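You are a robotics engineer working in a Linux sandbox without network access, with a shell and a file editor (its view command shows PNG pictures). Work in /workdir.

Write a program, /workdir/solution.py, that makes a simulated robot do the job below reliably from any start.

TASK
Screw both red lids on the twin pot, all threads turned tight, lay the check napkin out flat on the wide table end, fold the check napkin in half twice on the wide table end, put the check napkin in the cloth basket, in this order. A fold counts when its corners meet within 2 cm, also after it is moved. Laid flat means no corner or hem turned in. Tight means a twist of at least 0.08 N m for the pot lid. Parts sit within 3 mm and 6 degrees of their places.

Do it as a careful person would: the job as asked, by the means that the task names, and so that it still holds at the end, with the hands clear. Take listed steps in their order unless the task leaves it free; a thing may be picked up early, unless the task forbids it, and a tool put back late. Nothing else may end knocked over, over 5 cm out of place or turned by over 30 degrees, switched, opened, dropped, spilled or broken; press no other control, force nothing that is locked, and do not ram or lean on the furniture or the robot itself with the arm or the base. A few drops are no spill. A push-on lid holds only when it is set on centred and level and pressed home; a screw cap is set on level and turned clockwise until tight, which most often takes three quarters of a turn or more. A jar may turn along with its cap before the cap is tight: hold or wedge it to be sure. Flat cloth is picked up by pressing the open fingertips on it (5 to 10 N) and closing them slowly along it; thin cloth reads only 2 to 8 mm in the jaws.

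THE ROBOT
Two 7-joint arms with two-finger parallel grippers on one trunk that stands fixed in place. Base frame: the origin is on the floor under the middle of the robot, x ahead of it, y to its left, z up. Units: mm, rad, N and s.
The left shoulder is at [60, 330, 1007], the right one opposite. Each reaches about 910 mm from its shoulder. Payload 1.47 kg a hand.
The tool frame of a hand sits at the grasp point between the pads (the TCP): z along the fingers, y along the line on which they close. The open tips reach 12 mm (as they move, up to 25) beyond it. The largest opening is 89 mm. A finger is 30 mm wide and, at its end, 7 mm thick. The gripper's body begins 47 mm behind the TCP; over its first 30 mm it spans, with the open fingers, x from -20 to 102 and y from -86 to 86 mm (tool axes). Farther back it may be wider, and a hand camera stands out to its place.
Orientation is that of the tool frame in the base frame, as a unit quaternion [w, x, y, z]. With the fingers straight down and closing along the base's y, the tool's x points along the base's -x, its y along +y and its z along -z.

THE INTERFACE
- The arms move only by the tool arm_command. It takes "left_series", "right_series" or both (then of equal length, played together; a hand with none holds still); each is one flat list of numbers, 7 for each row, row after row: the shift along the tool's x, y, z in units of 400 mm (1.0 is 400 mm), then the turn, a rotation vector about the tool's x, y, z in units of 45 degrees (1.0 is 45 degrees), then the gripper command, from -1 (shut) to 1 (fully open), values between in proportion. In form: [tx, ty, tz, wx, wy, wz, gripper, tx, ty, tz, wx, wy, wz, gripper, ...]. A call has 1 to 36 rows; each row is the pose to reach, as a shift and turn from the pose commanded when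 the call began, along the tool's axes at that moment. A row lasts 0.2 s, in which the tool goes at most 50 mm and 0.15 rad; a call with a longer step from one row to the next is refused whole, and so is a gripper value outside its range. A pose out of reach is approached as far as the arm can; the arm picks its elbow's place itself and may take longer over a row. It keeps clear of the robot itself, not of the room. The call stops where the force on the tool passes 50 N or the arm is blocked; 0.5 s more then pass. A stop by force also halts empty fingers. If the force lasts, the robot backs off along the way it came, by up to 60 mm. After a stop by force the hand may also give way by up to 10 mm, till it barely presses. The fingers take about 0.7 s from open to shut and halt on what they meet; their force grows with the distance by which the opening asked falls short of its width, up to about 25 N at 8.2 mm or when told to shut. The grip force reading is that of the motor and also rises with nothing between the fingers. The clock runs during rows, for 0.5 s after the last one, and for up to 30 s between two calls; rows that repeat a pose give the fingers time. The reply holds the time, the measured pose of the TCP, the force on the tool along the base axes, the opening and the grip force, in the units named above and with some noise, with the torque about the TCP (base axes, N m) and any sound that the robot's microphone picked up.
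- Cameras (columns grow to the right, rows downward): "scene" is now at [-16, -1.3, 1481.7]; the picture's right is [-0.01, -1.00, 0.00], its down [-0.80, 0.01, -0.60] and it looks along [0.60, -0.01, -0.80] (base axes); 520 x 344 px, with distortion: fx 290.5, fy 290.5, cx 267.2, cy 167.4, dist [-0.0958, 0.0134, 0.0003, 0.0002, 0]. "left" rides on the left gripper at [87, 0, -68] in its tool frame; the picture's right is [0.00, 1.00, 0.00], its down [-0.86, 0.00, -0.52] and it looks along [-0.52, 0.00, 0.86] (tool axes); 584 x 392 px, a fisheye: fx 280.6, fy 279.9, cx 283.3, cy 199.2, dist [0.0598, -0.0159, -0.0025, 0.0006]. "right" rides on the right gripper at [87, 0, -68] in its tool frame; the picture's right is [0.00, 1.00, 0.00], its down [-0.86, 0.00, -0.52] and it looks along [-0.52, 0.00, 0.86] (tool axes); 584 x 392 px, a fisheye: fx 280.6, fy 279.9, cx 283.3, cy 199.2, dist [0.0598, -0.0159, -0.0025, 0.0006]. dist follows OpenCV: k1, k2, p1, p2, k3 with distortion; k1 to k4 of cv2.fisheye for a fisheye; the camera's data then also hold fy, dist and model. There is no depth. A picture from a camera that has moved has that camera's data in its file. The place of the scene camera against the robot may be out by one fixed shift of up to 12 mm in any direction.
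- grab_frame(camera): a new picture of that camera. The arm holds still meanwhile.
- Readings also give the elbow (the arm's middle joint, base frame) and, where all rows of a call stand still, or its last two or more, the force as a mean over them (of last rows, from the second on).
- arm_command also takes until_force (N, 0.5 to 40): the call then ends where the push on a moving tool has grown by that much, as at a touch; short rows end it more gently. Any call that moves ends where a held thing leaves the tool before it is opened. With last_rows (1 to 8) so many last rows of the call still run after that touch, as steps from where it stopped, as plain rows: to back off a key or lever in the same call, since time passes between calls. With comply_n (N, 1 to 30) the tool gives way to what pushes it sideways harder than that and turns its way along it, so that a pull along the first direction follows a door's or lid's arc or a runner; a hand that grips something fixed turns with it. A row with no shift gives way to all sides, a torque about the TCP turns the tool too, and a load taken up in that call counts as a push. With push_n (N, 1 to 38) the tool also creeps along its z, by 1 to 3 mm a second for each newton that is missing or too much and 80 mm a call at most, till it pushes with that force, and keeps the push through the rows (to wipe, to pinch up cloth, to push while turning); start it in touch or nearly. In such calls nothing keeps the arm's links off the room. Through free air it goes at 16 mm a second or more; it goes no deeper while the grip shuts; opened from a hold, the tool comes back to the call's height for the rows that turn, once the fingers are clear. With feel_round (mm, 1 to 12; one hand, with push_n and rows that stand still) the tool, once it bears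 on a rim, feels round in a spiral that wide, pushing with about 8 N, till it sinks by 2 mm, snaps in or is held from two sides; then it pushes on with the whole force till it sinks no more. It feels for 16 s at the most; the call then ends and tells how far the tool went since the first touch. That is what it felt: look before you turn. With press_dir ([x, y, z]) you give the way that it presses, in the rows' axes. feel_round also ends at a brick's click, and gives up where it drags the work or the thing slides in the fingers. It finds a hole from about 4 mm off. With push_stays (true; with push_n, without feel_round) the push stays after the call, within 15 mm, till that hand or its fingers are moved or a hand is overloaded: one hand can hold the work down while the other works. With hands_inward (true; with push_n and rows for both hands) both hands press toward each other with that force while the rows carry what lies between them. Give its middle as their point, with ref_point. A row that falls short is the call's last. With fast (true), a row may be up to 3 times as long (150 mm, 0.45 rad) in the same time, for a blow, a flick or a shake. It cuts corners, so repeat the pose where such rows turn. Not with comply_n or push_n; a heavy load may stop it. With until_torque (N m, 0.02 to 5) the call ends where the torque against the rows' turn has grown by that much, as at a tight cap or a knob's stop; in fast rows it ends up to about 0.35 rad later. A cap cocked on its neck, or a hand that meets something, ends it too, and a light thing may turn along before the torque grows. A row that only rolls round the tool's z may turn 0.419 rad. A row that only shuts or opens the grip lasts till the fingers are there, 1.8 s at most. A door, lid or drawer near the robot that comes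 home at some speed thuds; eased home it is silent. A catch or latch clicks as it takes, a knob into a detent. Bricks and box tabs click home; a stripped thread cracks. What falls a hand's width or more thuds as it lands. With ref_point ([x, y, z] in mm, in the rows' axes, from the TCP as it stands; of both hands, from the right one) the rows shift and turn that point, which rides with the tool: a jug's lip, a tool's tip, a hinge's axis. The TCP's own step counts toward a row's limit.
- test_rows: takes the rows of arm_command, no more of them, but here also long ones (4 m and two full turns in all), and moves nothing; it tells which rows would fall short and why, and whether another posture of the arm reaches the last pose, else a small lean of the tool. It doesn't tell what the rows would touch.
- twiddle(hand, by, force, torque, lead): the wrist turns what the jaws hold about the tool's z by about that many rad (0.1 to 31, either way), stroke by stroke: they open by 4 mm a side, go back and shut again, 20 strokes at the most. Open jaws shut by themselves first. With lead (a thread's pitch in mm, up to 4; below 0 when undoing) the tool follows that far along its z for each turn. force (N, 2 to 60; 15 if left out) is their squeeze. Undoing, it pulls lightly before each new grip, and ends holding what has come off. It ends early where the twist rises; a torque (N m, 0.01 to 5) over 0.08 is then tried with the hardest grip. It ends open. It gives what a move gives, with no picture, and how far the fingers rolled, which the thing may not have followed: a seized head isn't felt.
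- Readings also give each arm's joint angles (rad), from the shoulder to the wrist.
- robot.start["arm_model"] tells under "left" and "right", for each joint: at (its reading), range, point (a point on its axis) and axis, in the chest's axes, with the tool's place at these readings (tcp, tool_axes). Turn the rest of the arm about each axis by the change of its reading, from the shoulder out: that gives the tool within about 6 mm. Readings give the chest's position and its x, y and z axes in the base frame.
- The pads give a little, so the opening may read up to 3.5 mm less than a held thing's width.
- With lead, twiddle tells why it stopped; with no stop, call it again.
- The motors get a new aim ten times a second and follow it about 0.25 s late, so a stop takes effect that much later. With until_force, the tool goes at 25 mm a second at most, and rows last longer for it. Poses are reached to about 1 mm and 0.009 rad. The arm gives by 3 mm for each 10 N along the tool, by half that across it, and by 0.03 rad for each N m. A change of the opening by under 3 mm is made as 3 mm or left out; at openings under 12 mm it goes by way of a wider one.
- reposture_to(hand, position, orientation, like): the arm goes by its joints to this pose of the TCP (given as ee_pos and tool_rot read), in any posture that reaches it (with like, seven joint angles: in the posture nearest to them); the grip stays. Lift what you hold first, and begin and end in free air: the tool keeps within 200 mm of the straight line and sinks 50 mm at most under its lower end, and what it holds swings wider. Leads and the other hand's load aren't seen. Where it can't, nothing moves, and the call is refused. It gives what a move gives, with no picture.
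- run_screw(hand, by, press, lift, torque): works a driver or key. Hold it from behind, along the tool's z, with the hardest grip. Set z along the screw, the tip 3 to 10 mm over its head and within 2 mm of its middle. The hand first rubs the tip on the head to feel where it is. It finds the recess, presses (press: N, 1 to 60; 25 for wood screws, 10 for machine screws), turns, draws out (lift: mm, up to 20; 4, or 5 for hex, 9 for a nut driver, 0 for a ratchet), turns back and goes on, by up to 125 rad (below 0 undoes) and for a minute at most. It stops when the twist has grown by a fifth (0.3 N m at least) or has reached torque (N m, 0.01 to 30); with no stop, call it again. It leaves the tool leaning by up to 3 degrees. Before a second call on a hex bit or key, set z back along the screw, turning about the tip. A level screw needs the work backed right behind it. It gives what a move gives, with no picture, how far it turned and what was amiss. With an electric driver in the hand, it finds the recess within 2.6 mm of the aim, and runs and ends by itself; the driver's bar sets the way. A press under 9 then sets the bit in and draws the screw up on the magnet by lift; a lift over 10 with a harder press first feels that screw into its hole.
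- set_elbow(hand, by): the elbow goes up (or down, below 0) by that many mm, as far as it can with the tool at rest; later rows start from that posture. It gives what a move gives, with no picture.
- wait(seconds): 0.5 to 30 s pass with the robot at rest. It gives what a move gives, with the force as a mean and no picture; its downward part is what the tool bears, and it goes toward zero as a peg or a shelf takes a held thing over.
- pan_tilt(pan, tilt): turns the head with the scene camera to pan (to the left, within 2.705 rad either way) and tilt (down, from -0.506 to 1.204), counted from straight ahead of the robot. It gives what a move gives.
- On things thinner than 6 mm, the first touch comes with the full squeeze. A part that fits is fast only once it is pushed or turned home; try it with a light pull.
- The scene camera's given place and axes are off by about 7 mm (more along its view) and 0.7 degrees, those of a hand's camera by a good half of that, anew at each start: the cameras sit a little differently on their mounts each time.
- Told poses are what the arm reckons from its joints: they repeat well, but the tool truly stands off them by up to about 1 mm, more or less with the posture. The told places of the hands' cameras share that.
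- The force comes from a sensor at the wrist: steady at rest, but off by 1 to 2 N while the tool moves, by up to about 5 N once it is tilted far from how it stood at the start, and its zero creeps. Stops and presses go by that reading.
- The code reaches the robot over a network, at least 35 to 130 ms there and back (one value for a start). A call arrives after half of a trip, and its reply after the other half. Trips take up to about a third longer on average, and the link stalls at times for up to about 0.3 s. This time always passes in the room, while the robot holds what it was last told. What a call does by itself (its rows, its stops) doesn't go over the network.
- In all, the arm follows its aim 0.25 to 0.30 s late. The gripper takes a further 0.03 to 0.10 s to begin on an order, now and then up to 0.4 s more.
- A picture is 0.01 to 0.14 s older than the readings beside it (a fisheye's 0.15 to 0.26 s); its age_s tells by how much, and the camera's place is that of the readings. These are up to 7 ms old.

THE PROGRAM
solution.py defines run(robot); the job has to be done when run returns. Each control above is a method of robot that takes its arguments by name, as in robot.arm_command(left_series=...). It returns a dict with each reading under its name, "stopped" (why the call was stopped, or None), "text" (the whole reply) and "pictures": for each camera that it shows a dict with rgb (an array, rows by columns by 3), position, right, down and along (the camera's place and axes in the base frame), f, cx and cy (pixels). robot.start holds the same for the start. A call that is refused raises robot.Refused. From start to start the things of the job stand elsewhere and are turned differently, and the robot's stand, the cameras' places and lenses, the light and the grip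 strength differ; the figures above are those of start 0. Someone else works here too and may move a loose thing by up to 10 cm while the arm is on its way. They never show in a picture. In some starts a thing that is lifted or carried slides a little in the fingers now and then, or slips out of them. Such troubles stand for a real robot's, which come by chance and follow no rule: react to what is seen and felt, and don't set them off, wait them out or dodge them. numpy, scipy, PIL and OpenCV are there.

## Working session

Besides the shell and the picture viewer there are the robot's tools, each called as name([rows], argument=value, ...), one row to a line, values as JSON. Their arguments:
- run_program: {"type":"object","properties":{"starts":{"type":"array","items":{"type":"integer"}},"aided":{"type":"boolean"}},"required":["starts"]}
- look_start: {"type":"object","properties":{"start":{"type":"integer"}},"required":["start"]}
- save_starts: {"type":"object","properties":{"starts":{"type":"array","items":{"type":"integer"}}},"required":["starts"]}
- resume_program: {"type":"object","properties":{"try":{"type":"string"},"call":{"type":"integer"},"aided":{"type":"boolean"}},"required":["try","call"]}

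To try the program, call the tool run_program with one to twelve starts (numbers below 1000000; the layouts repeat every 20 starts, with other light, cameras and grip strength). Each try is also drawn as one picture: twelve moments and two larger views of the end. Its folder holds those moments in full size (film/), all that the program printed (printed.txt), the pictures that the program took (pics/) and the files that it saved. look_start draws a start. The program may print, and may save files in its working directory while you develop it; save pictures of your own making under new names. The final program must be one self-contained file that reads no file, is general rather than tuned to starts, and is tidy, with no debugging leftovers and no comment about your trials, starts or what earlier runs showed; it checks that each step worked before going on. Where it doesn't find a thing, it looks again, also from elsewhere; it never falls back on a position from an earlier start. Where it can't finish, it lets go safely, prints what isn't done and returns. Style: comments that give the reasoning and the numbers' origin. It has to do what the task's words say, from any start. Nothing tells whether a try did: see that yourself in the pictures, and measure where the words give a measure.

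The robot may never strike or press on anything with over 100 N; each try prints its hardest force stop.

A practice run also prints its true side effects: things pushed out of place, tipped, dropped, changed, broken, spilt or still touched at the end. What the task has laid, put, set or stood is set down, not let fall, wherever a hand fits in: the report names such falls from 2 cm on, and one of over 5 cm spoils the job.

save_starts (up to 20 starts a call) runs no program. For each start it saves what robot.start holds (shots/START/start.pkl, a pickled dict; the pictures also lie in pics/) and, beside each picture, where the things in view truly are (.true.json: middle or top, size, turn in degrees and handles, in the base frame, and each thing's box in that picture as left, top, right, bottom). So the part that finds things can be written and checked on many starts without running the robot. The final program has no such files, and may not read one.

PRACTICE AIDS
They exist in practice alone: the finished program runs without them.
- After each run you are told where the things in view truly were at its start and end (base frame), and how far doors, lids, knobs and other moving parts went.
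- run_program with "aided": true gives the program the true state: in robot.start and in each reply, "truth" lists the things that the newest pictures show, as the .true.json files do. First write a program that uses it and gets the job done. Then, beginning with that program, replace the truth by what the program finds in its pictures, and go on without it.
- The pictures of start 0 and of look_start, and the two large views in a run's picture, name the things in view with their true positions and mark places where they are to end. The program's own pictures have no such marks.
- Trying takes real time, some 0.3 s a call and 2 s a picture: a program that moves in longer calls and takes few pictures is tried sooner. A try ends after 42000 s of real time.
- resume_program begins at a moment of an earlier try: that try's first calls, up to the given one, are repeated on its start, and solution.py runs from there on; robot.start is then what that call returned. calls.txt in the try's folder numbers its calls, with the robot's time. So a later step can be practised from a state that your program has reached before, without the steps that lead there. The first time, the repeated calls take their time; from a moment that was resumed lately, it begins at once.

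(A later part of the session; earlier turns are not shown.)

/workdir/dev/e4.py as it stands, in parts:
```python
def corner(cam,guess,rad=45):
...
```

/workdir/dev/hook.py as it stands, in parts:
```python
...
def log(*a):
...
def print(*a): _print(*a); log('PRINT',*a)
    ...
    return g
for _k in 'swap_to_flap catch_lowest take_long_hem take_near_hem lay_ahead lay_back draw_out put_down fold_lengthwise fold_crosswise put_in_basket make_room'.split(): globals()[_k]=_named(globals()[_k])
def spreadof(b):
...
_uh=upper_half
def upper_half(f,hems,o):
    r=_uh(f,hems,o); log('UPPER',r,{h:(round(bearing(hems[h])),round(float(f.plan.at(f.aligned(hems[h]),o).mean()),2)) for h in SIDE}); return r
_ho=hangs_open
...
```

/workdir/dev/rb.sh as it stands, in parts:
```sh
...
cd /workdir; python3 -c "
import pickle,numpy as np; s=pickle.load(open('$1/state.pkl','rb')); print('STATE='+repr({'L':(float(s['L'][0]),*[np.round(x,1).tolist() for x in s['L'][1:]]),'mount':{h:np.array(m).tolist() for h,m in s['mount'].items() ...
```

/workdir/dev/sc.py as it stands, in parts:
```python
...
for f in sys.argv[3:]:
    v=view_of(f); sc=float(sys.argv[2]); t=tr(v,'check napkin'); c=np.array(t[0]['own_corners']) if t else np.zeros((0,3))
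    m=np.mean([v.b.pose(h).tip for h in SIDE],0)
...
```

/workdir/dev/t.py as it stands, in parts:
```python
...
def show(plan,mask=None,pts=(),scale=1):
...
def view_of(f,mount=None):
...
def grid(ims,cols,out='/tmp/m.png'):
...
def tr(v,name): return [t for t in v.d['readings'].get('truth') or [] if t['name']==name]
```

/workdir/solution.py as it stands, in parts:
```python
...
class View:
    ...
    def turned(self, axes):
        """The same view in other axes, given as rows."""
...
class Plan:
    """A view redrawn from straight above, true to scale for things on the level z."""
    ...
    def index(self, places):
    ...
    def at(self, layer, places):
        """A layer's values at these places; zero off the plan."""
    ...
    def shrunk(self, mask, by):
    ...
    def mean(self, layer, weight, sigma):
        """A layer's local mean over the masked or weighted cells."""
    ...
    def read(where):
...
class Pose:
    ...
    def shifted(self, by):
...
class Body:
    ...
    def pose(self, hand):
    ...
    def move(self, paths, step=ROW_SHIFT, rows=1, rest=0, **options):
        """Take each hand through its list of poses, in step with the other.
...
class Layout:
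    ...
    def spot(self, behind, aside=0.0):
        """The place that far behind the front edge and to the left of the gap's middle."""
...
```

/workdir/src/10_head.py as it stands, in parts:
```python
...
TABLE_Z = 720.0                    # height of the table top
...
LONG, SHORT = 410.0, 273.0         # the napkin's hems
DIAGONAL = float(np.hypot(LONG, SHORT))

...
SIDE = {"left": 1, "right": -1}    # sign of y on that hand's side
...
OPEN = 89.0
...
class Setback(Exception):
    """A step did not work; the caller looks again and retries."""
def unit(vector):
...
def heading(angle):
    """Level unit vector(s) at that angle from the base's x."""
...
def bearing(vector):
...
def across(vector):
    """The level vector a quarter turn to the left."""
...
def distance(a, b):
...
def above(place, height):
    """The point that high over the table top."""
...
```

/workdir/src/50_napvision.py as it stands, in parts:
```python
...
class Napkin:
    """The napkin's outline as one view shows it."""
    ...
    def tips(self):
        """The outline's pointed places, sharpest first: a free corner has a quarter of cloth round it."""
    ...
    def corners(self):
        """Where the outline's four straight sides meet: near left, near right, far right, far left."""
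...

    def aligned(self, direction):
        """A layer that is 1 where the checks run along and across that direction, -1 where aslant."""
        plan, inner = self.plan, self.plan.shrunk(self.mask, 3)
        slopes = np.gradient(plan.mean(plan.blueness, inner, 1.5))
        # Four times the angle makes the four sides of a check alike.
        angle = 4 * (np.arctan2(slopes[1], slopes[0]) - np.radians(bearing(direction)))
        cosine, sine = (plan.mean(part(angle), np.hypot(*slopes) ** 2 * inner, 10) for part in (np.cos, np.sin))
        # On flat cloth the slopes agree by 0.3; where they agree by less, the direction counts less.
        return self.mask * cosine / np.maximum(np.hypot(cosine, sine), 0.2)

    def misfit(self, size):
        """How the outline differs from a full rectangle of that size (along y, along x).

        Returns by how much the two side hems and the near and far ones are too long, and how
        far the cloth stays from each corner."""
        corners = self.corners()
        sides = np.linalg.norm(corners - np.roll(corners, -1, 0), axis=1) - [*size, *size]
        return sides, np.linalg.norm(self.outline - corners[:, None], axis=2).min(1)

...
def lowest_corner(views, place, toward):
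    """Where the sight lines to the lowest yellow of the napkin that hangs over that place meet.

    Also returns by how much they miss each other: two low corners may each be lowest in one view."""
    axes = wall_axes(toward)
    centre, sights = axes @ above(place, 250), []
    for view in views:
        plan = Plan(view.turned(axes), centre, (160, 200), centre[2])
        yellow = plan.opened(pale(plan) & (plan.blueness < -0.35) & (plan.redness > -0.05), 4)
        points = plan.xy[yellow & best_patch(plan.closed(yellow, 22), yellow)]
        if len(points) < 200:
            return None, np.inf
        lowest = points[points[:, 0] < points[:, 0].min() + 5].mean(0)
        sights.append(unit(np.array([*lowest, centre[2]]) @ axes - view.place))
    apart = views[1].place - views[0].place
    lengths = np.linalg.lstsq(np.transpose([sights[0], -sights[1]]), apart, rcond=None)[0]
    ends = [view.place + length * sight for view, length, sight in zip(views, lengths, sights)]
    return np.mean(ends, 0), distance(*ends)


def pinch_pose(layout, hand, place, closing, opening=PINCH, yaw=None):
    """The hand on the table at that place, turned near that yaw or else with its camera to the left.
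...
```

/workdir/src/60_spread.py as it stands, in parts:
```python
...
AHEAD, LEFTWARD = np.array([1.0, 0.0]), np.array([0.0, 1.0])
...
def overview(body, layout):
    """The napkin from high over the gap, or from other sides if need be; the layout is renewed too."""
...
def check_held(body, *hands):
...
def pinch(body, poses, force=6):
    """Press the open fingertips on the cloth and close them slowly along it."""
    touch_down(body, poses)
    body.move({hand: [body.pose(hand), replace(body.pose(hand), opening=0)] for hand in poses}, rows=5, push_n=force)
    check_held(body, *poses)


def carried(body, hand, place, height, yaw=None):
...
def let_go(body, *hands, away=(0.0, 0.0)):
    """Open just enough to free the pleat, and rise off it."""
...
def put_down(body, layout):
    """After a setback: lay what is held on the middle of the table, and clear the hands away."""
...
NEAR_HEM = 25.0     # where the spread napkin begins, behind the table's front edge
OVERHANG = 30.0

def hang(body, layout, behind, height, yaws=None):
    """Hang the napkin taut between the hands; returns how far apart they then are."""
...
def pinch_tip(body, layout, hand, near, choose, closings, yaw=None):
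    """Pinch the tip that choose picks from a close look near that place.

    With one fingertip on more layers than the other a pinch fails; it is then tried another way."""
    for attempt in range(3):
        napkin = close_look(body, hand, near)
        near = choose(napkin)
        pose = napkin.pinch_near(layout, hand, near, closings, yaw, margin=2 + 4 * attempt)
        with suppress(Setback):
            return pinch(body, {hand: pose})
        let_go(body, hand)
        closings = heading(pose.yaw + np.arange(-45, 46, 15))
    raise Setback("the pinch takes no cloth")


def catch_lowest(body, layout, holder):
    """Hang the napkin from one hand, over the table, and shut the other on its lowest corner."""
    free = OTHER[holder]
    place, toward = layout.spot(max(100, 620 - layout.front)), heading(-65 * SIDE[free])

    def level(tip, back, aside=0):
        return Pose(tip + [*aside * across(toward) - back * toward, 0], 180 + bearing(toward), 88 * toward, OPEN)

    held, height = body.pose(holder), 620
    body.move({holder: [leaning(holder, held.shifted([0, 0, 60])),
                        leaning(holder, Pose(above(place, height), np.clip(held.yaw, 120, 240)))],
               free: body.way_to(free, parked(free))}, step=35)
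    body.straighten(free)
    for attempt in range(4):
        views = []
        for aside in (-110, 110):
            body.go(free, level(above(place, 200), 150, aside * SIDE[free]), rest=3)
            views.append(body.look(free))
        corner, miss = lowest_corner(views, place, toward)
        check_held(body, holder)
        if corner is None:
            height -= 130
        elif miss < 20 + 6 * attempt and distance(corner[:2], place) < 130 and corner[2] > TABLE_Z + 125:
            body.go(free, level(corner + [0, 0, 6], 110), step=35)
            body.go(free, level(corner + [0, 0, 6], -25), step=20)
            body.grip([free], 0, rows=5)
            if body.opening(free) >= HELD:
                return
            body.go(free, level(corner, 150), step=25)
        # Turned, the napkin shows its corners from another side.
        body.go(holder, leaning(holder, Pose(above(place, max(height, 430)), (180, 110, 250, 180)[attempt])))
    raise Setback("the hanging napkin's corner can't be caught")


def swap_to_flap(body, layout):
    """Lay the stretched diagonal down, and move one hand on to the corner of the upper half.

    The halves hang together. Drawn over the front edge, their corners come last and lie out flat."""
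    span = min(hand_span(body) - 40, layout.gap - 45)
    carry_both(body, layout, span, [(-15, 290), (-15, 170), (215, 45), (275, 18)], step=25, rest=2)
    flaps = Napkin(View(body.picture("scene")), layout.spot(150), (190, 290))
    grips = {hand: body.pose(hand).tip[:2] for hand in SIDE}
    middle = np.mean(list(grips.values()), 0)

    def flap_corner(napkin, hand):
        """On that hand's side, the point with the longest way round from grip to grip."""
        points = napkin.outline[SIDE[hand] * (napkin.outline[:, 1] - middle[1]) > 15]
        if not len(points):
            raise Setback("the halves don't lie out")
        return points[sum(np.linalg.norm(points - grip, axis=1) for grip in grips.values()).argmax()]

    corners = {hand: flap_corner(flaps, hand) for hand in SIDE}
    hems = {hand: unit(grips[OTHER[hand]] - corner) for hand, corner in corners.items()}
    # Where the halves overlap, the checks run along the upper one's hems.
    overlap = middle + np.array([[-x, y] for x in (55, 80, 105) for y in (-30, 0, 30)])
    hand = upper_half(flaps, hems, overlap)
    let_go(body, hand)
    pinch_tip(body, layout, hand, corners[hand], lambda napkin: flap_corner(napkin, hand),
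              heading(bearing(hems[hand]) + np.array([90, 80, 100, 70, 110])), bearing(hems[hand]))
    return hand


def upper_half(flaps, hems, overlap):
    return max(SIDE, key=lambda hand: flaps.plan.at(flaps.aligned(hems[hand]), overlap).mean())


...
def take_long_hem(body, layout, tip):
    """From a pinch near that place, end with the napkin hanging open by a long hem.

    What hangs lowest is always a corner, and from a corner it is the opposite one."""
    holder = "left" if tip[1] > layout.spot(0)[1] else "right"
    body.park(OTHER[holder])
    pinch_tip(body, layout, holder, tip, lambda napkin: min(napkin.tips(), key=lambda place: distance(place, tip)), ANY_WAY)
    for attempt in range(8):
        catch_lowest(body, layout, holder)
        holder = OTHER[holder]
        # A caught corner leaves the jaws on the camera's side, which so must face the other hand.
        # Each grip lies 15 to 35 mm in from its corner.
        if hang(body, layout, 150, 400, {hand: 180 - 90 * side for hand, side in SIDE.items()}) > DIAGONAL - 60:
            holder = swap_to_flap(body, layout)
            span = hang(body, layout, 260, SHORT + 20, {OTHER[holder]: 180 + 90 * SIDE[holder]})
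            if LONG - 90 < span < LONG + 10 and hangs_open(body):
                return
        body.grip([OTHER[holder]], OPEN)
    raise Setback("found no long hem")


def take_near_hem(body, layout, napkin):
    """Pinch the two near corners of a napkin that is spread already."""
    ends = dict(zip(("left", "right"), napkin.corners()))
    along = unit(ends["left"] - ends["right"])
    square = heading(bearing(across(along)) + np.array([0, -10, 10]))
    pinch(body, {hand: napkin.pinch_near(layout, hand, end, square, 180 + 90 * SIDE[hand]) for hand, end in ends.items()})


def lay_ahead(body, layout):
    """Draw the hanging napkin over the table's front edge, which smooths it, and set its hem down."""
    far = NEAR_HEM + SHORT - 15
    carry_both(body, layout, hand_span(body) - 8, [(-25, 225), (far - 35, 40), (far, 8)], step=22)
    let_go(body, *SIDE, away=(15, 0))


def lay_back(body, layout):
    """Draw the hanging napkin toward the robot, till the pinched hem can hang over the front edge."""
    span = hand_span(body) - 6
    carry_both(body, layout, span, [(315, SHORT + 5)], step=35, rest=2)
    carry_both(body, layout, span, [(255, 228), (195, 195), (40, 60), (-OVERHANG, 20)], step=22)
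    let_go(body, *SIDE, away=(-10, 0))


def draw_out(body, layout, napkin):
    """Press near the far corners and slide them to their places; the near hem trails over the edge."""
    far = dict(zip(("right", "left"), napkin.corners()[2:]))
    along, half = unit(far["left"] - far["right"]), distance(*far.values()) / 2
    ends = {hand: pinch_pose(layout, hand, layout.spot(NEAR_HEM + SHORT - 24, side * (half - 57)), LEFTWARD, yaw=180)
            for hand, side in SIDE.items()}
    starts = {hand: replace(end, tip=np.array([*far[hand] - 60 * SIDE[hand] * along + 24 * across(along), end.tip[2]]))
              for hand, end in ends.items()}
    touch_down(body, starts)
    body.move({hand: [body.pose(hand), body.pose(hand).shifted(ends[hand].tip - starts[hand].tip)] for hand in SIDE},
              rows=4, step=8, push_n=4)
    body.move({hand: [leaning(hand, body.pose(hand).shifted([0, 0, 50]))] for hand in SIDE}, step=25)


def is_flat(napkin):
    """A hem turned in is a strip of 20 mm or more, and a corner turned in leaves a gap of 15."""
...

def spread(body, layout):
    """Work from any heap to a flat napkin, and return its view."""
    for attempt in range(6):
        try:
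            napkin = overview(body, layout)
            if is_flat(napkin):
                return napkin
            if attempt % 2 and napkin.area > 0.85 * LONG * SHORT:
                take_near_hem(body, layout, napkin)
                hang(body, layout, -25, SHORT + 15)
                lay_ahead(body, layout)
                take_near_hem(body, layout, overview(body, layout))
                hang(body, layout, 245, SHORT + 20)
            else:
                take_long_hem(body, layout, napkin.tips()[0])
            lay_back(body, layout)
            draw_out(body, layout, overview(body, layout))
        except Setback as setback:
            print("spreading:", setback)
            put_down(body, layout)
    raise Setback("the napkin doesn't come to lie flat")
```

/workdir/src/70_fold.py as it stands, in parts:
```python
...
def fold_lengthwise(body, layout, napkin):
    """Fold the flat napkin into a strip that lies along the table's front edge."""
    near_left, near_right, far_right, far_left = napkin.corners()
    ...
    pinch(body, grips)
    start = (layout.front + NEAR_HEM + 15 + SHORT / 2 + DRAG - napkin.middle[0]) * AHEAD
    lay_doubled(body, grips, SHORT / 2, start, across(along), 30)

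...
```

View /tmp/m.png

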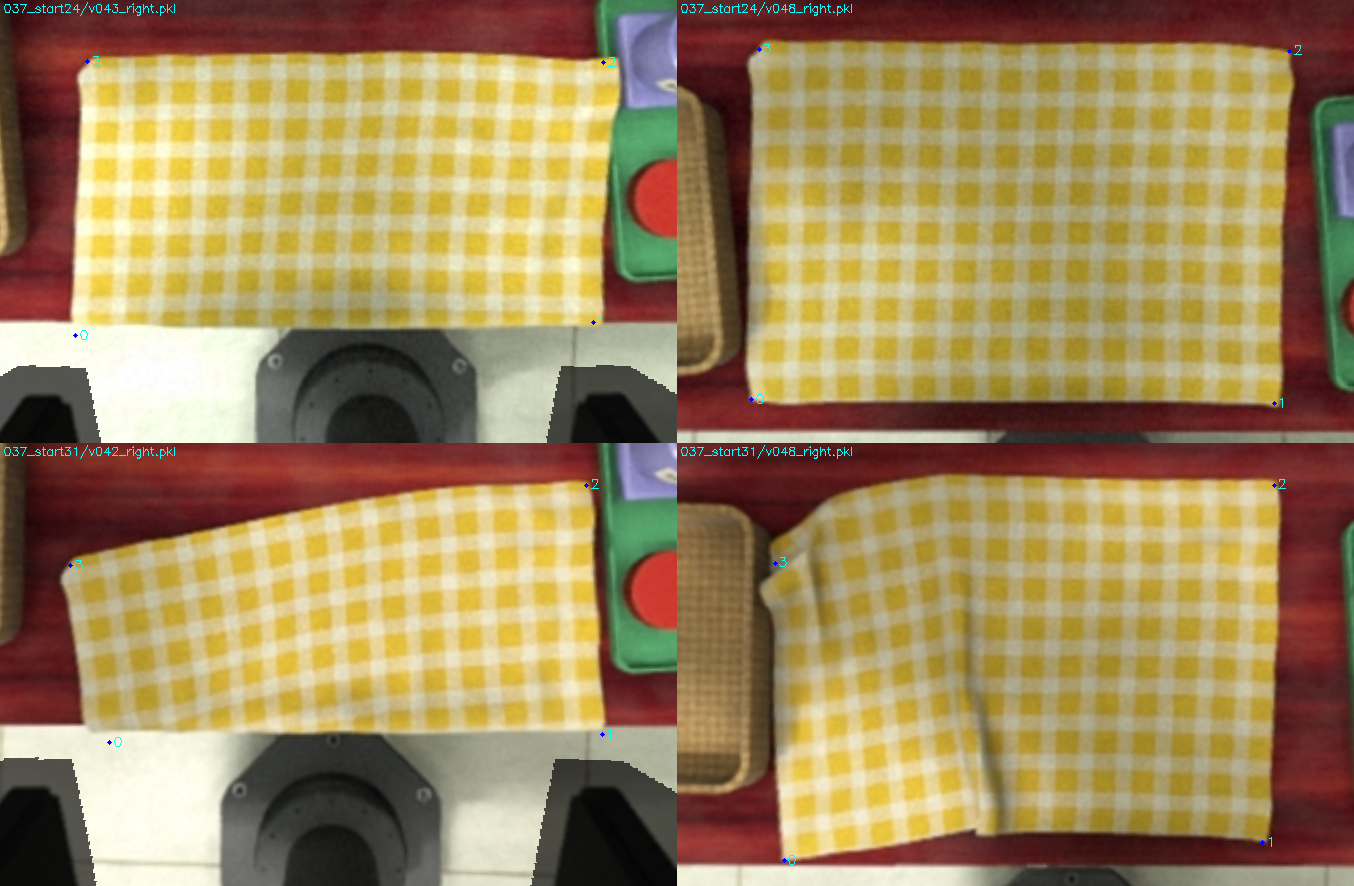

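```bash
cd /workdir; python3 - <<'EOF'
def sub(f,a,b):
    s=open(f).read(); assert a in s,(f,a); open(f,'w').write(s.replace(a,b,1))
f='src/50_napvision.py'; s=open(f).read()
a=s.index('    def aligned'); b=s.index('    def misfit')
s=s[:a]+'''    def stripes(self, place, direction):
        """How strongly the checks round that place repeat along and across that direction."""
        plan = self.plan
        # A window of about one check's radius tells directions some 10 degrees apart.
        window = np.exp(-((plan.xy - place) ** 2).sum(-1) / (2 * 24 ** 2)) * plan.shrunk(self.mask, 4)
        swing = window * (plan.blueness - plan.mean(plan.blueness, self.mask, 12))
        return sum(abs((swing * np.exp(2j * np.pi * plan.xy @ way / CHECK)).sum()) ** 2
                   for way in (direction, across(direction)))

'''+s[b:]
s=s.replace('''    centre, sights = axes @ above(place, 250), []
    for view in views:
        plan = Plan(view.turned(axes), centre, (160, 200), centre[2])''','''    # From 215 mm up, the sight lines pass over the basket and all else that is tan.
    centre, sights = axes @ above(place, 335), []
    for view in views:
        plan = Plan(view.turned(axes), centre, (120, 200), centre[2])''')
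open(f,'w').write(s)
sub('src/10_head.py',"DIAGONAL =","CHECK = 27.3                       # its pattern's period\nDIAGONAL =")
f='src/60_spread.py'
sub(f,'''rows=5, push_n=force)
    check_held(body, *poses)''','''rows=5, push_n=force)
    # Friction may hold the jaws ajar till they are off the table.
    body.move({hand: [body.pose(hand).shifted([0, 0, 8])] for hand in poses}, rows=3)
    check_held(body, *poses)''')
sub(f,'88 * toward, OPEN)','95 * toward, OPEN)')
sub(f,'body.pose(holder), 620','body.pose(holder), 700')
sub(f,'level(above(place, 200), 150','level(above(place, 225), 150')
sub(f,'height -= 130','height -= 100')
sub(f,' and corner[2] > TABLE_Z + 125','')
sub(f,'max(height, 430)','max(height, 500)')
s=open(f).read()
a=s.index('    # Where the halves overlap'); b=s.index('    let_go(body, hand)\n    pinch_tip(body, layout, hand, corners')
s=s[:a]+'''    hand = upper_half(flaps, np.mean(list(corners.values()), 0) + 85 * AHEAD)
'''+s[b:]
s=s.replace('''def upper_half(flaps, hems, overlap):
    return max(SIDE, key=lambda hand: flaps.plan.at(flaps.aligned(hems[hand]), overlap).mean())''','''def upper_half(flaps, overlap):
    """Where the halves overlap, the checks run along the upper one's long hem, 30 degrees off the fold."""
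    return max(SIDE, key=lambda hand: flaps.stripes(overlap, heading(-62 * SIDE[hand])))''')
s=s.replace("OVERHANG = 30.0","OVERHANG = 8.0      # the hem then hangs 50 mm over the edge; at 90 its weight would draw the napkin off")
a=s.index('def lay_ahead'); b=s.index('def lay_back')
s=s[:a]+s[b:]
s=s.replace('''    along, half = unit(far["left"] - far["right"]), distance(*far.values()) / 2
    ends = {hand: pinch_pose(layout, hand, layout.spot(NEAR_HEM + SHORT - 24, side * (half - 57)), LEFTWARD, yaw=180)''','''    along = unit(far["left"] - far["right"])
    half = min(distance(*far.values()) + 24, LONG + 8) / 2
    ends = {hand: pinch_pose(layout, hand, layout.spot(NEAR_HEM + SHORT - 24, side * (half - 60)), LEFTWARD, yaw=180)''')
a=s.index('def spread(')
s=s[:a]+'''def spread(body, layout):
    """Work from any heap to a flat napkin, and return its view."""
    for attempt in range(8):
        try:
            napkin = overview(body, layout)
            if is_flat(napkin):
                return napkin
            if attempt % 2 and napkin.area > 0.85 * LONG * SHORT:
                take_near_hem(body, layout, napkin)
                hang(body, layout, 260, SHORT + 20)
            else:
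                take_long_hem(body, layout, napkin.tips()[0])
            lay_back(body, layout)
            draw_out(body, layout, overview(body, layout))
        except Setback as setback:
            print("spreading:", setback)
            put_down(body, layout)
    raise Setback("the napkin doesn't come to lie flat")
'''
open(f,'w').write(s)
f='dev/hook.py'
sub(f,"take_near_hem lay_ahead","take_near_hem")
sub(f,'''def upper_half(f,hems,o):
    r=_uh(f,hems,o); log('UPPER',r,{h:(round(bearing(hems[h])),round(float(f.plan.at(f.aligned(hems[h]),o).mean()),2)) for h in SIDE}); return r''','''def upper_half(f,o):
    r=_uh(f,o); log('UPPER',r,round(np.log(f.stripes(o,heading(-62))/f.stripes(o,heading(62))),1)); return r''')
sub('src/70_fold.py','across(along), 30)','across(along), 15)')
EOF
cat > /tmp/y.py <<'EOF'
exec(open('/workdir/dev/t.py').read())
lab={'42/v039':'right','45/v022':'right','45/v066':'?','45/v100':'right','36/v022':'right','36/v045':'left','36/v079':'left','20/v027':'right','20/v068':'left','23/v021':'right','23/v044':'left','23/v078':'right','23/v123':'right','24/v028':'right','31/v027':'right','41/v021':'?'}
for k,l in lab.items():
    v=view_of(f'runs/037_start{k}_scene.pkl'); grips={h:v.b.pose(h).tip[:2] for h in SIDE}; middle=np.mean(list(grips.values()),0)
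    n=Napkin(v,middle-[125,0],(190,290))
    def fc(hand):
        pts=n.outline[SIDE[hand]*(n.outline[:,1]-middle[1])>15]; return pts[sum(np.linalg.norm(pts-g,axis=1) for g in grips.values()).argmax()]
    o=np.mean([fc(h) for h in SIDE],0)
    print(l,[round(np.log(n.stripes(o+[d,0],heading(-62))/n.stripes(o+[d,0],heading(62))),1) for d in (65,85)],end=' ')
EOF
python3 /tmp/y.py | sed 's/np.float64//g'; dev/build.sh dev/hook.py dev/c1.py;  sed -i 's/    for attempt in range(8):/    for attempt in range(4):/' solution.py
```

```text
right [(-2.5), (-2.7)] right [(-4.9), (-4.0)] ? [(-1.1), (-1.2)] right [(-4.6), (-5.5)] right [(-3.9), (-5.4)] left [(3.0), (5.0)] left [(2.0), (3.8)] right [(-2.0), (-4.0)] left [(4.6), (4.5)] right [(-3.2), (-3.4)] left [(2.6), (3.6)] right [(-3.5), (-4.2)] right [(-2.2), (-1.9)] right [(-2.4), (-4.5)] right [(-1.3), (-2.9)] ? [(-3.9), (-3.5)] 
```

run_program(starts=[41,42,45,36,20,23,33,31], aided=true)

```text
start 41: the program ran to its end; ended at 327 s after 121 calls; force stops 1, the hardest at 59 N; side effects: cover cloth is still touched; picture: runs/038_start41/film.png
truly, at the start (base frame, mm): twin pot middle [733.0, -419.0, 759.0], turned -90.0 degrees; pot lid middle [627.0, -375.0, 731.0], turned -90.0 degrees; pot lid middle [628.0, -465.0, 731.0], turned -90.0 degrees; check napkin middle [731.0, -79.0, 739.0], its own corners [[668.0, -26.0, 724.0], [710.0, -160.0, 731.0], [683.0, -190.0, 738.0], [775.0, -6.0, 721.0]], 30% lying open; wide table end top [715.0, -100.0, 720.0], turned 90.0 degrees; cloth basket top [667.0, 238.0, 724.0], turned -89.0 degrees; cloth basket middle [667.0, 238.0, 737.0], turned -89.0 degrees
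truly, at the end (base frame, mm): twin pot middle [733.0, -420.0, 759.0], turned -90.0 degrees; pot lid middle [628.0, -375.0, 731.0], turned -90.0 degrees; pot lid middle [628.0, -465.0, 731.0], turned -90.0 degrees; check napkin middle [613.0, -30.0, 804.0], its own corners [[593.0, 64.0, 721.0], [563.0, 19.0, 721.0], [616.0, 14.0, 721.0], [631.0, 32.0, 721.0]], 14% lying open; wide table end top [715.0, -100.0, 720.0], turned 90.0 degrees; cloth basket top [667.0, 238.0, 724.0], turned -89.0 degrees; pot tray middle [678.0, -420.0, 726.0], turned -90.0 degrees; cloth basket middle [667.0, 238.0, 737.0], turned -89.0 degrees
flat 277.2 0.97
fold1 [403.2, 412.4, 2.4, 11.5, 401.2, 410.4]
SETBACK the arm fell short
326.9 2453

start 42: the program ran to its end; ended at 302 s after 113 calls; force stops 0; side effects: none; picture: runs/038_start42/film.png
truly, at the start (base frame, mm): twin pot middle [538.0, -239.0, 759.0], turned -95.0 degrees; pot lid middle [438.0, -185.0, 731.0], turned -95.0 degrees; pot lid middle [429.0, -274.0, 731.0], turned -95.0 degrees; check napkin middle [531.0, 70.0, 739.0], its own corners [[468.0, 124.0, 724.0], [510.0, -10.0, 731.0], [483.0, -41.0, 738.0], [575.0, 144.0, 721.0]], 30% lying open; wide table end top [515.0, 50.0, 720.0], turned 90.0 degrees; cloth basket top [478.0, 393.0, 724.0], turned -101.0 degrees; cloth basket middle [478.0, 393.0, 737.0], turned -101.0 degrees; pot tray middle [483.0, -234.0, 726.0], turned -95.0 degrees; pastry brush middle [645.0, 590.0, 726.0], turned -94.0 degrees
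truly, at the end (base frame, mm): twin pot middle [538.0, -239.0, 759.0], turned -95.0 degrees; pot lid middle [438.0, -185.0, 731.0], turned -95.0 degrees; pot lid middle [429.0, -274.0, 731.0], turned -95.0 degrees; check napkin middle [484.0, 438.0, 727.0], its own corners [[524.0, 320.0, 732.0], [509.0, 341.0, 737.0], [532.0, 340.0, 728.0], [523.0, 319.0, 732.0]], 27% lying open; wide table end top [515.0, 50.0, 720.0], turned 90.0 degrees; cloth basket top [483.0, 423.0, 724.0], turned -101.0 degrees; cloth basket middle [483.0, 423.0, 737.0], turned -101.0 degrees; dish cloth middle [431.0, -551.0, 723.0], its own corners [[494.0, -607.0, 721.0], [495.0, -600.0, 723.0], [492.0, -600.0, 724.0], [489.0, -605.0, 725.0]], 27% lying open; pastry brush middle [645.0, 590.0, 726.0], turned -94.0 degrees; pot tray middle [483.0, -234.0, 726.0], turned -95.0 degrees; food container middle [610.0, -540.0, 746.0], turned 94.0 degrees
flat 199.7 0.99
fold1 [409.1, 409.0, 3.3, 8.1, 412.2, 412.0]
fold2 [12.4, 13.9, 4.5, 24.8, 16.1, 11.0]
basket [26.3, 21.9, 1.4, 24.7, 26.6, 23.2]
302.2 2202

start 45: the program ran to its end; ended at 264 s after 91 calls; force stops 0; side effects: none; picture: runs/038_start45/film.png
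truly, at the start (base frame, mm): twin pot middle [594.0, -239.0, 759.0], turned -90.0 degrees; pot lid middle [489.0, -194.0, 731.0], turned -90.0 degrees; pot lid middle [489.0, -284.0, 731.0], turned -90.0 degrees; check napkin middle [581.0, 70.0, 739.0], its own corners [[518.0, 124.0, 724.0], [560.0, -10.0, 731.0], [533.0, -41.0, 738.0], [625.0, 144.0, 721.0]], 30% lying open; wide table end top [565.0, 50.0, 720.0], turned 90.0 degrees; cloth basket top [500.0, 425.0, 724.0], turned -94.0 degrees; pot tray middle [539.0, -239.0, 726.0], turned -90.0 degrees; cloth basket middle [500.0, 425.0, 737.0], turned -94.0 degrees
truly, at the end (base frame, mm): twin pot middle [594.0, -239.0, 759.0], turned -90.0 degrees; pot lid middle [489.0, -194.0, 731.0], turned -90.0 degrees; pot lid middle [489.0, -284.0, 731.0], turned -90.0 degrees; check napkin middle [495.0, 419.0, 729.0], its own corners [[500.0, 299.0, 751.0], [485.0, 300.0, 750.0], [594.0, 372.0, 761.0], [558.0, 338.0, 733.0]], 30% lying open; wide table end top [565.0, 50.0, 720.0], turned 90.0 degrees; cloth basket top [500.0, 425.0, 724.0], turned -94.0 degrees; cloth basket middle [500.0, 425.0, 737.0], turned -94.0 degrees; dish cloth middle [481.0, -551.0, 723.0], its own corners [[544.0, -607.0, 721.0], [545.0, -600.0, 723.0], [542.0, -600.0, 724.0], [539.0, -605.0, 725.0]], 27% lying open; pastry brush middle [695.0, 590.0, 726.0], turned -94.0 degrees; pot tray middle [539.0, -239.0, 726.0], turned -90.0 degrees; food container middle [660.0, -540.0, 746.0], turned 94.0 degrees
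flat 157.3 0.97
fold1 [414.0, 423.1, 18.3, 10.3, 396.0, 405.0]
fold2 [10.2, 64.3, 79.3, 73.3, 85.0, 38.7]
basket [15.1, 119.4, 72.2, 131.1, 84.0, 56.9]
264.4 2119

start 36: the program ran to its end; ended at 123 s after 58 calls; force stops 0; side effects: none; picture: runs/038_start36/film.png
truly, at the start (base frame, mm): twin pot middle [533.0, -192.0, 759.0], turned -86.0 degrees; pot lid middle [425.0, -155.0, 731.0], turned -86.0 degrees; pot lid middle [432.0, -245.0, 731.0], turned -86.0 degrees; check napkin middle [531.0, 120.0, 739.0], its own corners [[468.0, 174.0, 724.0], [510.0, 40.0, 731.0], [483.0, 9.0, 738.0], [575.0, 194.0, 721.0]], 30% lying open; wide table end top [515.0, 100.0, 720.0], turned 90.0 degrees; cloth basket top [443.0, 497.0, 724.0], turned -91.0 degrees; pot tray middle [478.0, -197.0, 726.0], turned -86.0 degrees; cloth basket middle [443.0, 497.0, 737.0], turned -91.0 degrees
truly, at the end (base frame, mm): twin pot middle [533.0, -192.0, 759.0], turned -86.0 degrees; pot lid middle [425.0, -155.0, 731.0], turned -86.0 degrees; pot lid middle [432.0, -245.0, 731.0], turned -86.0 degrees; check napkin middle [528.0, 168.0, 733.0], its own corners [[475.0, 198.0, 721.0], [485.0, 103.0, 736.0], [491.0, 190.0, 751.0], [586.0, 199.0, 721.0]], 22% lying open; wide table end top [515.0, 100.0, 720.0], turned 90.0 degrees; cloth basket top [443.0, 497.0, 724.0], turned -91.0 degrees; cloth basket middle [443.0, 497.0, 737.0], turned -91.0 degrees; pot tray middle [478.0, -197.0, 726.0], turned -86.0 degrees; wide bowl middle [862.0, 223.0, 761.0], turned 90.0 degrees; pastry wrapper middle [883.0, 210.0, 731.0], its own corners [[910.0, 191.0, 742.0], [896.0, 235.0, 729.0], [855.0, 227.0, 728.0], [866.0, 189.0, 730.0]], 100%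 lying open; pastry wrapper middle [884.0, 223.0, 728.0], its own corners [[917.0, 207.0, 742.0], [899.0, 246.0, 731.0], [852.0, 238.0, 726.0], [864.0, 199.0, 728.0]], 100% lying open; square plate middle [880.0, -1.0, 738.0], turned 90.0 degrees; pastry wrapper middle [898.0, 238.0, 730.0], its own corners [[917.0, 218.0, 740.0], [908.0, 261.0, 747.0], [881.0, 257.0, 724.0], [881.0, 212.0, 724.0]], 93% lying open; pastry brush middle [645.0, 640.0, 726.0], turned -94.0 degrees; ribbed bowl middle [870.0, 379.0, 761.0], turned 90.0 degrees
spreading: out of the arm's reach
spreading: out of the arm's reach
spreading: out of the arm's reach
spreading: out of the arm's reach
SETBACK the napkin doesn't come to lie flat
122.9 838

start 20: the program ran to its end; ended at 229 s after 88 calls; force stops 0; side effects: none; picture: runs/038_start20/film.png
truly, at the start (base frame, mm): twin pot middle [602.0, -281.0, 759.0], turned -98.0 degrees; pot lid middle [504.0, -222.0, 731.0], turned -98.0 degrees; pot lid middle [491.0, -311.0, 731.0], turned -98.0 degrees; check napkin middle [581.0, 20.0, 739.0], its own corners [[518.0, 74.0, 724.0], [560.0, -60.0, 731.0], [533.0, -91.0, 738.0], [625.0, 94.0, 721.0]], 30% lying open; wide table end top [565.0, 0.0, 720.0], turned 90.0 degrees; cloth basket top [538.0, 342.0, 724.0], turned -94.0 degrees; cloth basket middle [538.0, 342.0, 737.0], turned -94.0 degrees; pot tray middle [547.0, -274.0, 726.0], turned -98.0 degrees
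truly, at the end (base frame, mm): twin pot middle [602.0, -281.0, 759.0], turned -98.0 degrees; pot lid middle [504.0, -222.0, 731.0], turned -98.0 degrees; pot lid middle [491.0, -311.0, 731.0], turned -98.0 degrees; check napkin middle [550.0, 365.0, 730.0], its own corners [[554.0, 245.0, 725.0], [542.0, 242.0, 725.0], [645.0, 288.0, 738.0], [633.0, 294.0, 732.0]], 30% lying open; wide table end top [565.0, 0.0, 720.0], turned 90.0 degrees; cloth basket top [563.0, 367.0, 724.0], turned -91.0 degrees; cloth basket middle [563.0, 367.0, 737.0], turned -91.0 degrees; pastry brush middle [695.0, 541.0, 726.0], turned -92.0 degrees; dish cloth middle [481.0, -601.0, 723.0], its own corners [[544.0, -657.0, 721.0], [545.0, -650.0, 723.0], [542.0, -650.0, 724.0], [539.0, -655.0, 725.0]], 27% lying open; pot tray middle [547.0, -274.0, 726.0], turned -98.0 degrees; food container middle [660.0, -590.0, 746.0], turned 94.0 degrees
flat 137.2 0.99
fold1 [404.1, 414.0, 2.2, 12.7, 403.1, 413.0]
fold2 [16.3, 76.5, 84.7, 89.5, 100.4, 34.1]
basket [12.4, 101.5, 93.2, 113.6, 105.0, 14.7]
229.0 1748

start 23: the program ran to its end; ended at 212 s after 77 calls; force stops 0; side effects: none; picture: runs/038_start23/film.png
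truly, at the start (base frame, mm): twin pot middle [687.0, -292.0, 759.0], turned -94.0 degrees; pot lid middle [586.0, -240.0, 731.0], turned -94.0 degrees; pot lid middle [579.0, -330.0, 731.0], turned -94.0 degrees; check napkin middle [681.0, 21.0, 739.0], its own corners [[618.0, 74.0, 724.0], [660.0, -60.0, 731.0], [633.0, -90.0, 738.0], [725.0, 94.0, 721.0]], 30% lying open; wide table end top [665.0, 0.0, 720.0], turned 90.0 degrees; cloth basket top [609.0, 397.0, 724.0], turned -94.0 degrees; cloth basket middle [609.0, 397.0, 737.0], turned -94.0 degrees; dish cloth middle [581.0, -601.0, 723.0], its own corners [[644.0, -657.0, 721.0], [645.0, -650.0, 723.0], [642.0, -650.0, 724.0], [639.0, -655.0, 725.0]], 27% lying open; food container middle [760.0, -590.0, 746.0], turned 94.0 degrees
truly, at the end (base frame, mm): twin pot middle [687.0, -292.0, 759.0], turned -94.0 degrees; pot lid middle [586.0, -240.0, 731.0], turned -94.0 degrees; pot lid middle [579.0, -330.0, 731.0], turned -94.0 degrees; check napkin middle [598.0, 383.0, 731.0], its own corners [[576.0, 273.0, 762.0], [543.0, 274.0, 760.0], [695.0, 303.0, 725.0], [664.0, 318.0, 734.0]], 29% lying open; wide table end top [665.0, 0.0, 720.0], turned 90.0 degrees; cloth basket top [609.0, 397.0, 724.0], turned -94.0 degrees; cloth basket middle [609.0, 397.0, 737.0], turned -94.0 degrees; pastry brush middle [795.0, 540.0, 726.0], turned -94.0 degrees; dish cloth middle [581.0, -601.0, 723.0], its own corners [[644.0, -657.0, 721.0], [645.0, -650.0, 723.0], [642.0, -650.0, 724.0], [639.0, -655.0, 725.0]], 27% lying open; pot tray middle [632.0, -288.0, 726.0], turned -94.0 degrees
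flat 117.8 0.98
fold1 [410.0, 425.1, 29.1, 19.3, 391.7, 406.2]
fold2 [59.6, 80.0, 69.1, 133.2, 128.6, 47.9]
basket [33.1, 128.2, 102.7, 158.7, 131.4, 35.6]
212.1 1588

start 33: the program ran to its end; ended at 206 s after 79 calls; force stops 0; side effects: none; picture: runs/038_start33/film.png
truly, at the start (base frame, mm): twin pot middle [536.0, -323.0, 759.0], turned -87.0 degrees; pot lid middle [429.0, -284.0, 731.0], turned -87.0 degrees; pot lid middle [434.0, -374.0, 731.0], turned -87.0 degrees; check napkin middle [531.0, 20.0, 739.0], its own corners [[468.0, 74.0, 724.0], [510.0, -60.0, 731.0], [483.0, -91.0, 738.0], [575.0, 94.0, 721.0]], 30% lying open; wide table end top [515.0, 0.0, 720.0], turned 90.0 degrees; cloth basket top [476.0, 331.0, 724.0], turned -88.0 degrees; cloth basket middle [476.0, 331.0, 737.0], turned -88.0 degrees; pot tray middle [481.0, -326.0, 726.0], turned -87.0 degrees
truly, at the end (base frame, mm): twin pot middle [536.0, -323.0, 759.0], turned -87.0 degrees; pot lid middle [429.0, -284.0, 731.0], turned -87.0 degrees; pot lid middle [434.0, -374.0, 731.0], turned -87.0 degrees; check napkin middle [471.0, 342.0, 727.0], its own corners [[521.0, 238.0, 725.0], [520.0, 237.0, 725.0], [546.0, 250.0, 731.0], [549.0, 254.0, 732.0]], 27% lying open; wide table end top [515.0, 0.0, 720.0], turned 90.0 degrees; cloth basket top [476.0, 331.0, 724.0], turned -88.0 degrees; cloth basket middle [476.0, 331.0, 737.0], turned -88.0 degrees; pot tray middle [481.0, -326.0, 726.0], turned -87.0 degrees; dish cloth middle [431.0, -601.0, 723.0], its own corners [[494.0, -657.0, 721.0], [495.0, -650.0, 723.0], [492.0, -650.0, 724.0], [489.0, -655.0, 725.0]], 27% lying open; pastry brush middle [645.0, 540.0, 726.0], turned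 -94.0 degrees; food container middle [610.0, -590.0, 746.0], turned 94.0 degrees
flat 121.0 0.97
fold1 [404.2, 415.1, 12.0, 12.1, 396.0, 407.0]
fold2 [6.0, 16.8, 37.0, 16.0, 41.6, 33.9]
basket [1.4, 28.4, 33.0, 29.7, 34.3, 5.1]
205.7 1503

start 31: the program ran to its end; ended at 226 s after 82 calls; force stops 0; side effects: none; picture: runs/038_start31/film.png
truly, at the start (base frame, mm): twin pot middle [638.0, -283.0, 759.0], turned -86.0 degrees; pot lid middle [531.0, -244.0, 731.0], turned -86.0 degrees; pot lid middle [536.0, -334.0, 731.0], turned -86.0 degrees; check napkin middle [631.0, 20.0, 739.0], its own corners [[568.0, 74.0, 724.0], [610.0, -60.0, 731.0], [583.0, -91.0, 738.0], [675.0, 94.0, 721.0]], 30% lying open; wide table end top [615.0, 0.0, 720.0], turned 90.0 degrees; cloth basket top [590.0, 350.0, 724.0], turned -92.0 degrees; cloth basket middle [590.0, 350.0, 737.0], turned -92.0 degrees; pot tray middle [583.0, -286.0, 726.0], turned -86.0 degrees
truly, at the end (base frame, mm): twin pot middle [638.0, -283.0, 759.0], turned -86.0 degrees; pot lid middle [531.0, -244.0, 731.0], turned -86.0 degrees; pot lid middle [536.0, -334.0, 731.0], turned -86.0 degrees; check napkin middle [594.0, 382.0, 727.0], its own corners [[642.0, 276.0, 725.0], [637.0, 274.0, 727.0], [669.0, 290.0, 734.0], [667.0, 292.0, 733.0]], 27% lying open; wide table end top [615.0, 0.0, 720.0], turned 90.0 degrees; cloth basket top [591.0, 371.0, 724.0], turned -91.0 degrees; cloth basket middle [591.0, 371.0, 737.0], turned -91.0 degrees; pastry brush middle [745.0, 540.0, 726.0], turned -94.0 degrees; dish cloth middle [531.0, -601.0, 723.0], its own corners [[594.0, -657.0, 721.0], [595.0, -650.0, 723.0], [592.0, -650.0, 724.0], [589.0, -655.0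, 725.0]], 27% lying open; pot tray middle [583.0, -286.0, 726.0], turned -86.0 degrees
flat 133.7 0.98
fold1 [316.3, 407.0, 5.1, 92.2, 311.2, 402.0]
fold2 [7.6, 24.1, 32.4, 28.5, 39.6, 24.9]
basket [5.7, 31.7, 30.7, 36.5, 35.5, 3.0]
225.4 1728
```

```bash
cd /workdir; cat > dev/after.py <<'EOF'
import sys,re
# after.py RUNGLOB STEP : the first picture after each '>> STEP' line (or 'flat': the last one before the first fold)
import glob
for r in sorted(glob.glob('/workdir/runs/'+sys.argv[1])):
    L=open(r+'/log.txt').read().split('\n')
    for step in sys.argv[2:]:
        on=False; last=None
        for l in L:
            m=re.match(r'#(\d+) pic (\w+)',l)
            if m:
                last=f'runs/{r.split("/")[-1]}/v{int(m[1]):03d}_{m[2]}.pkl'
                if on: print(last); on=False
            if l.startswith('>> '+step): on=True
            if step=='flat' and l.startswith('>> fold_len'): print(last)
EOF
cat > dev/sv2.py <<'EOF'
import sys
exec(open('/workdir/dev/t.py').read())
# sv2.py cols scale halfx halfy files: plan views of the napkin with true corners
ims=[]
for f in sys.argv[5:]:
    v=view_of(f); t=tr(v,'check napkin'); sc=float(sys.argv[2])
    c=np.array(t[0]['own_corners']) if t else []; p=Plan(v,t[0]['centre'] if t else v.place,(float(sys.argv[3]),float(sys.argv[4])),723,1/sc); im=np.ascontiguousarray(show(p,None,c,1))
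    for k,q in enumerate(c): cv2.putText(im,str(k),tuple((np.array(im.shape[1::-1])-p.index(q[:2])[::-1]+3).astype(int).tolist()),0,0.45,(255,255,0))
    cv2.putText(im,f[14:21],(3,12),0,0.4,(255,255,0)); ims.append(im)
grid(ims,int(sys.argv[1]))
EOF
python3 dev/sv2.py 4 0.95 150 230 $(python3 dev/after.py '038_*' fold_len fold_cross)
```

```text
(no output)
```

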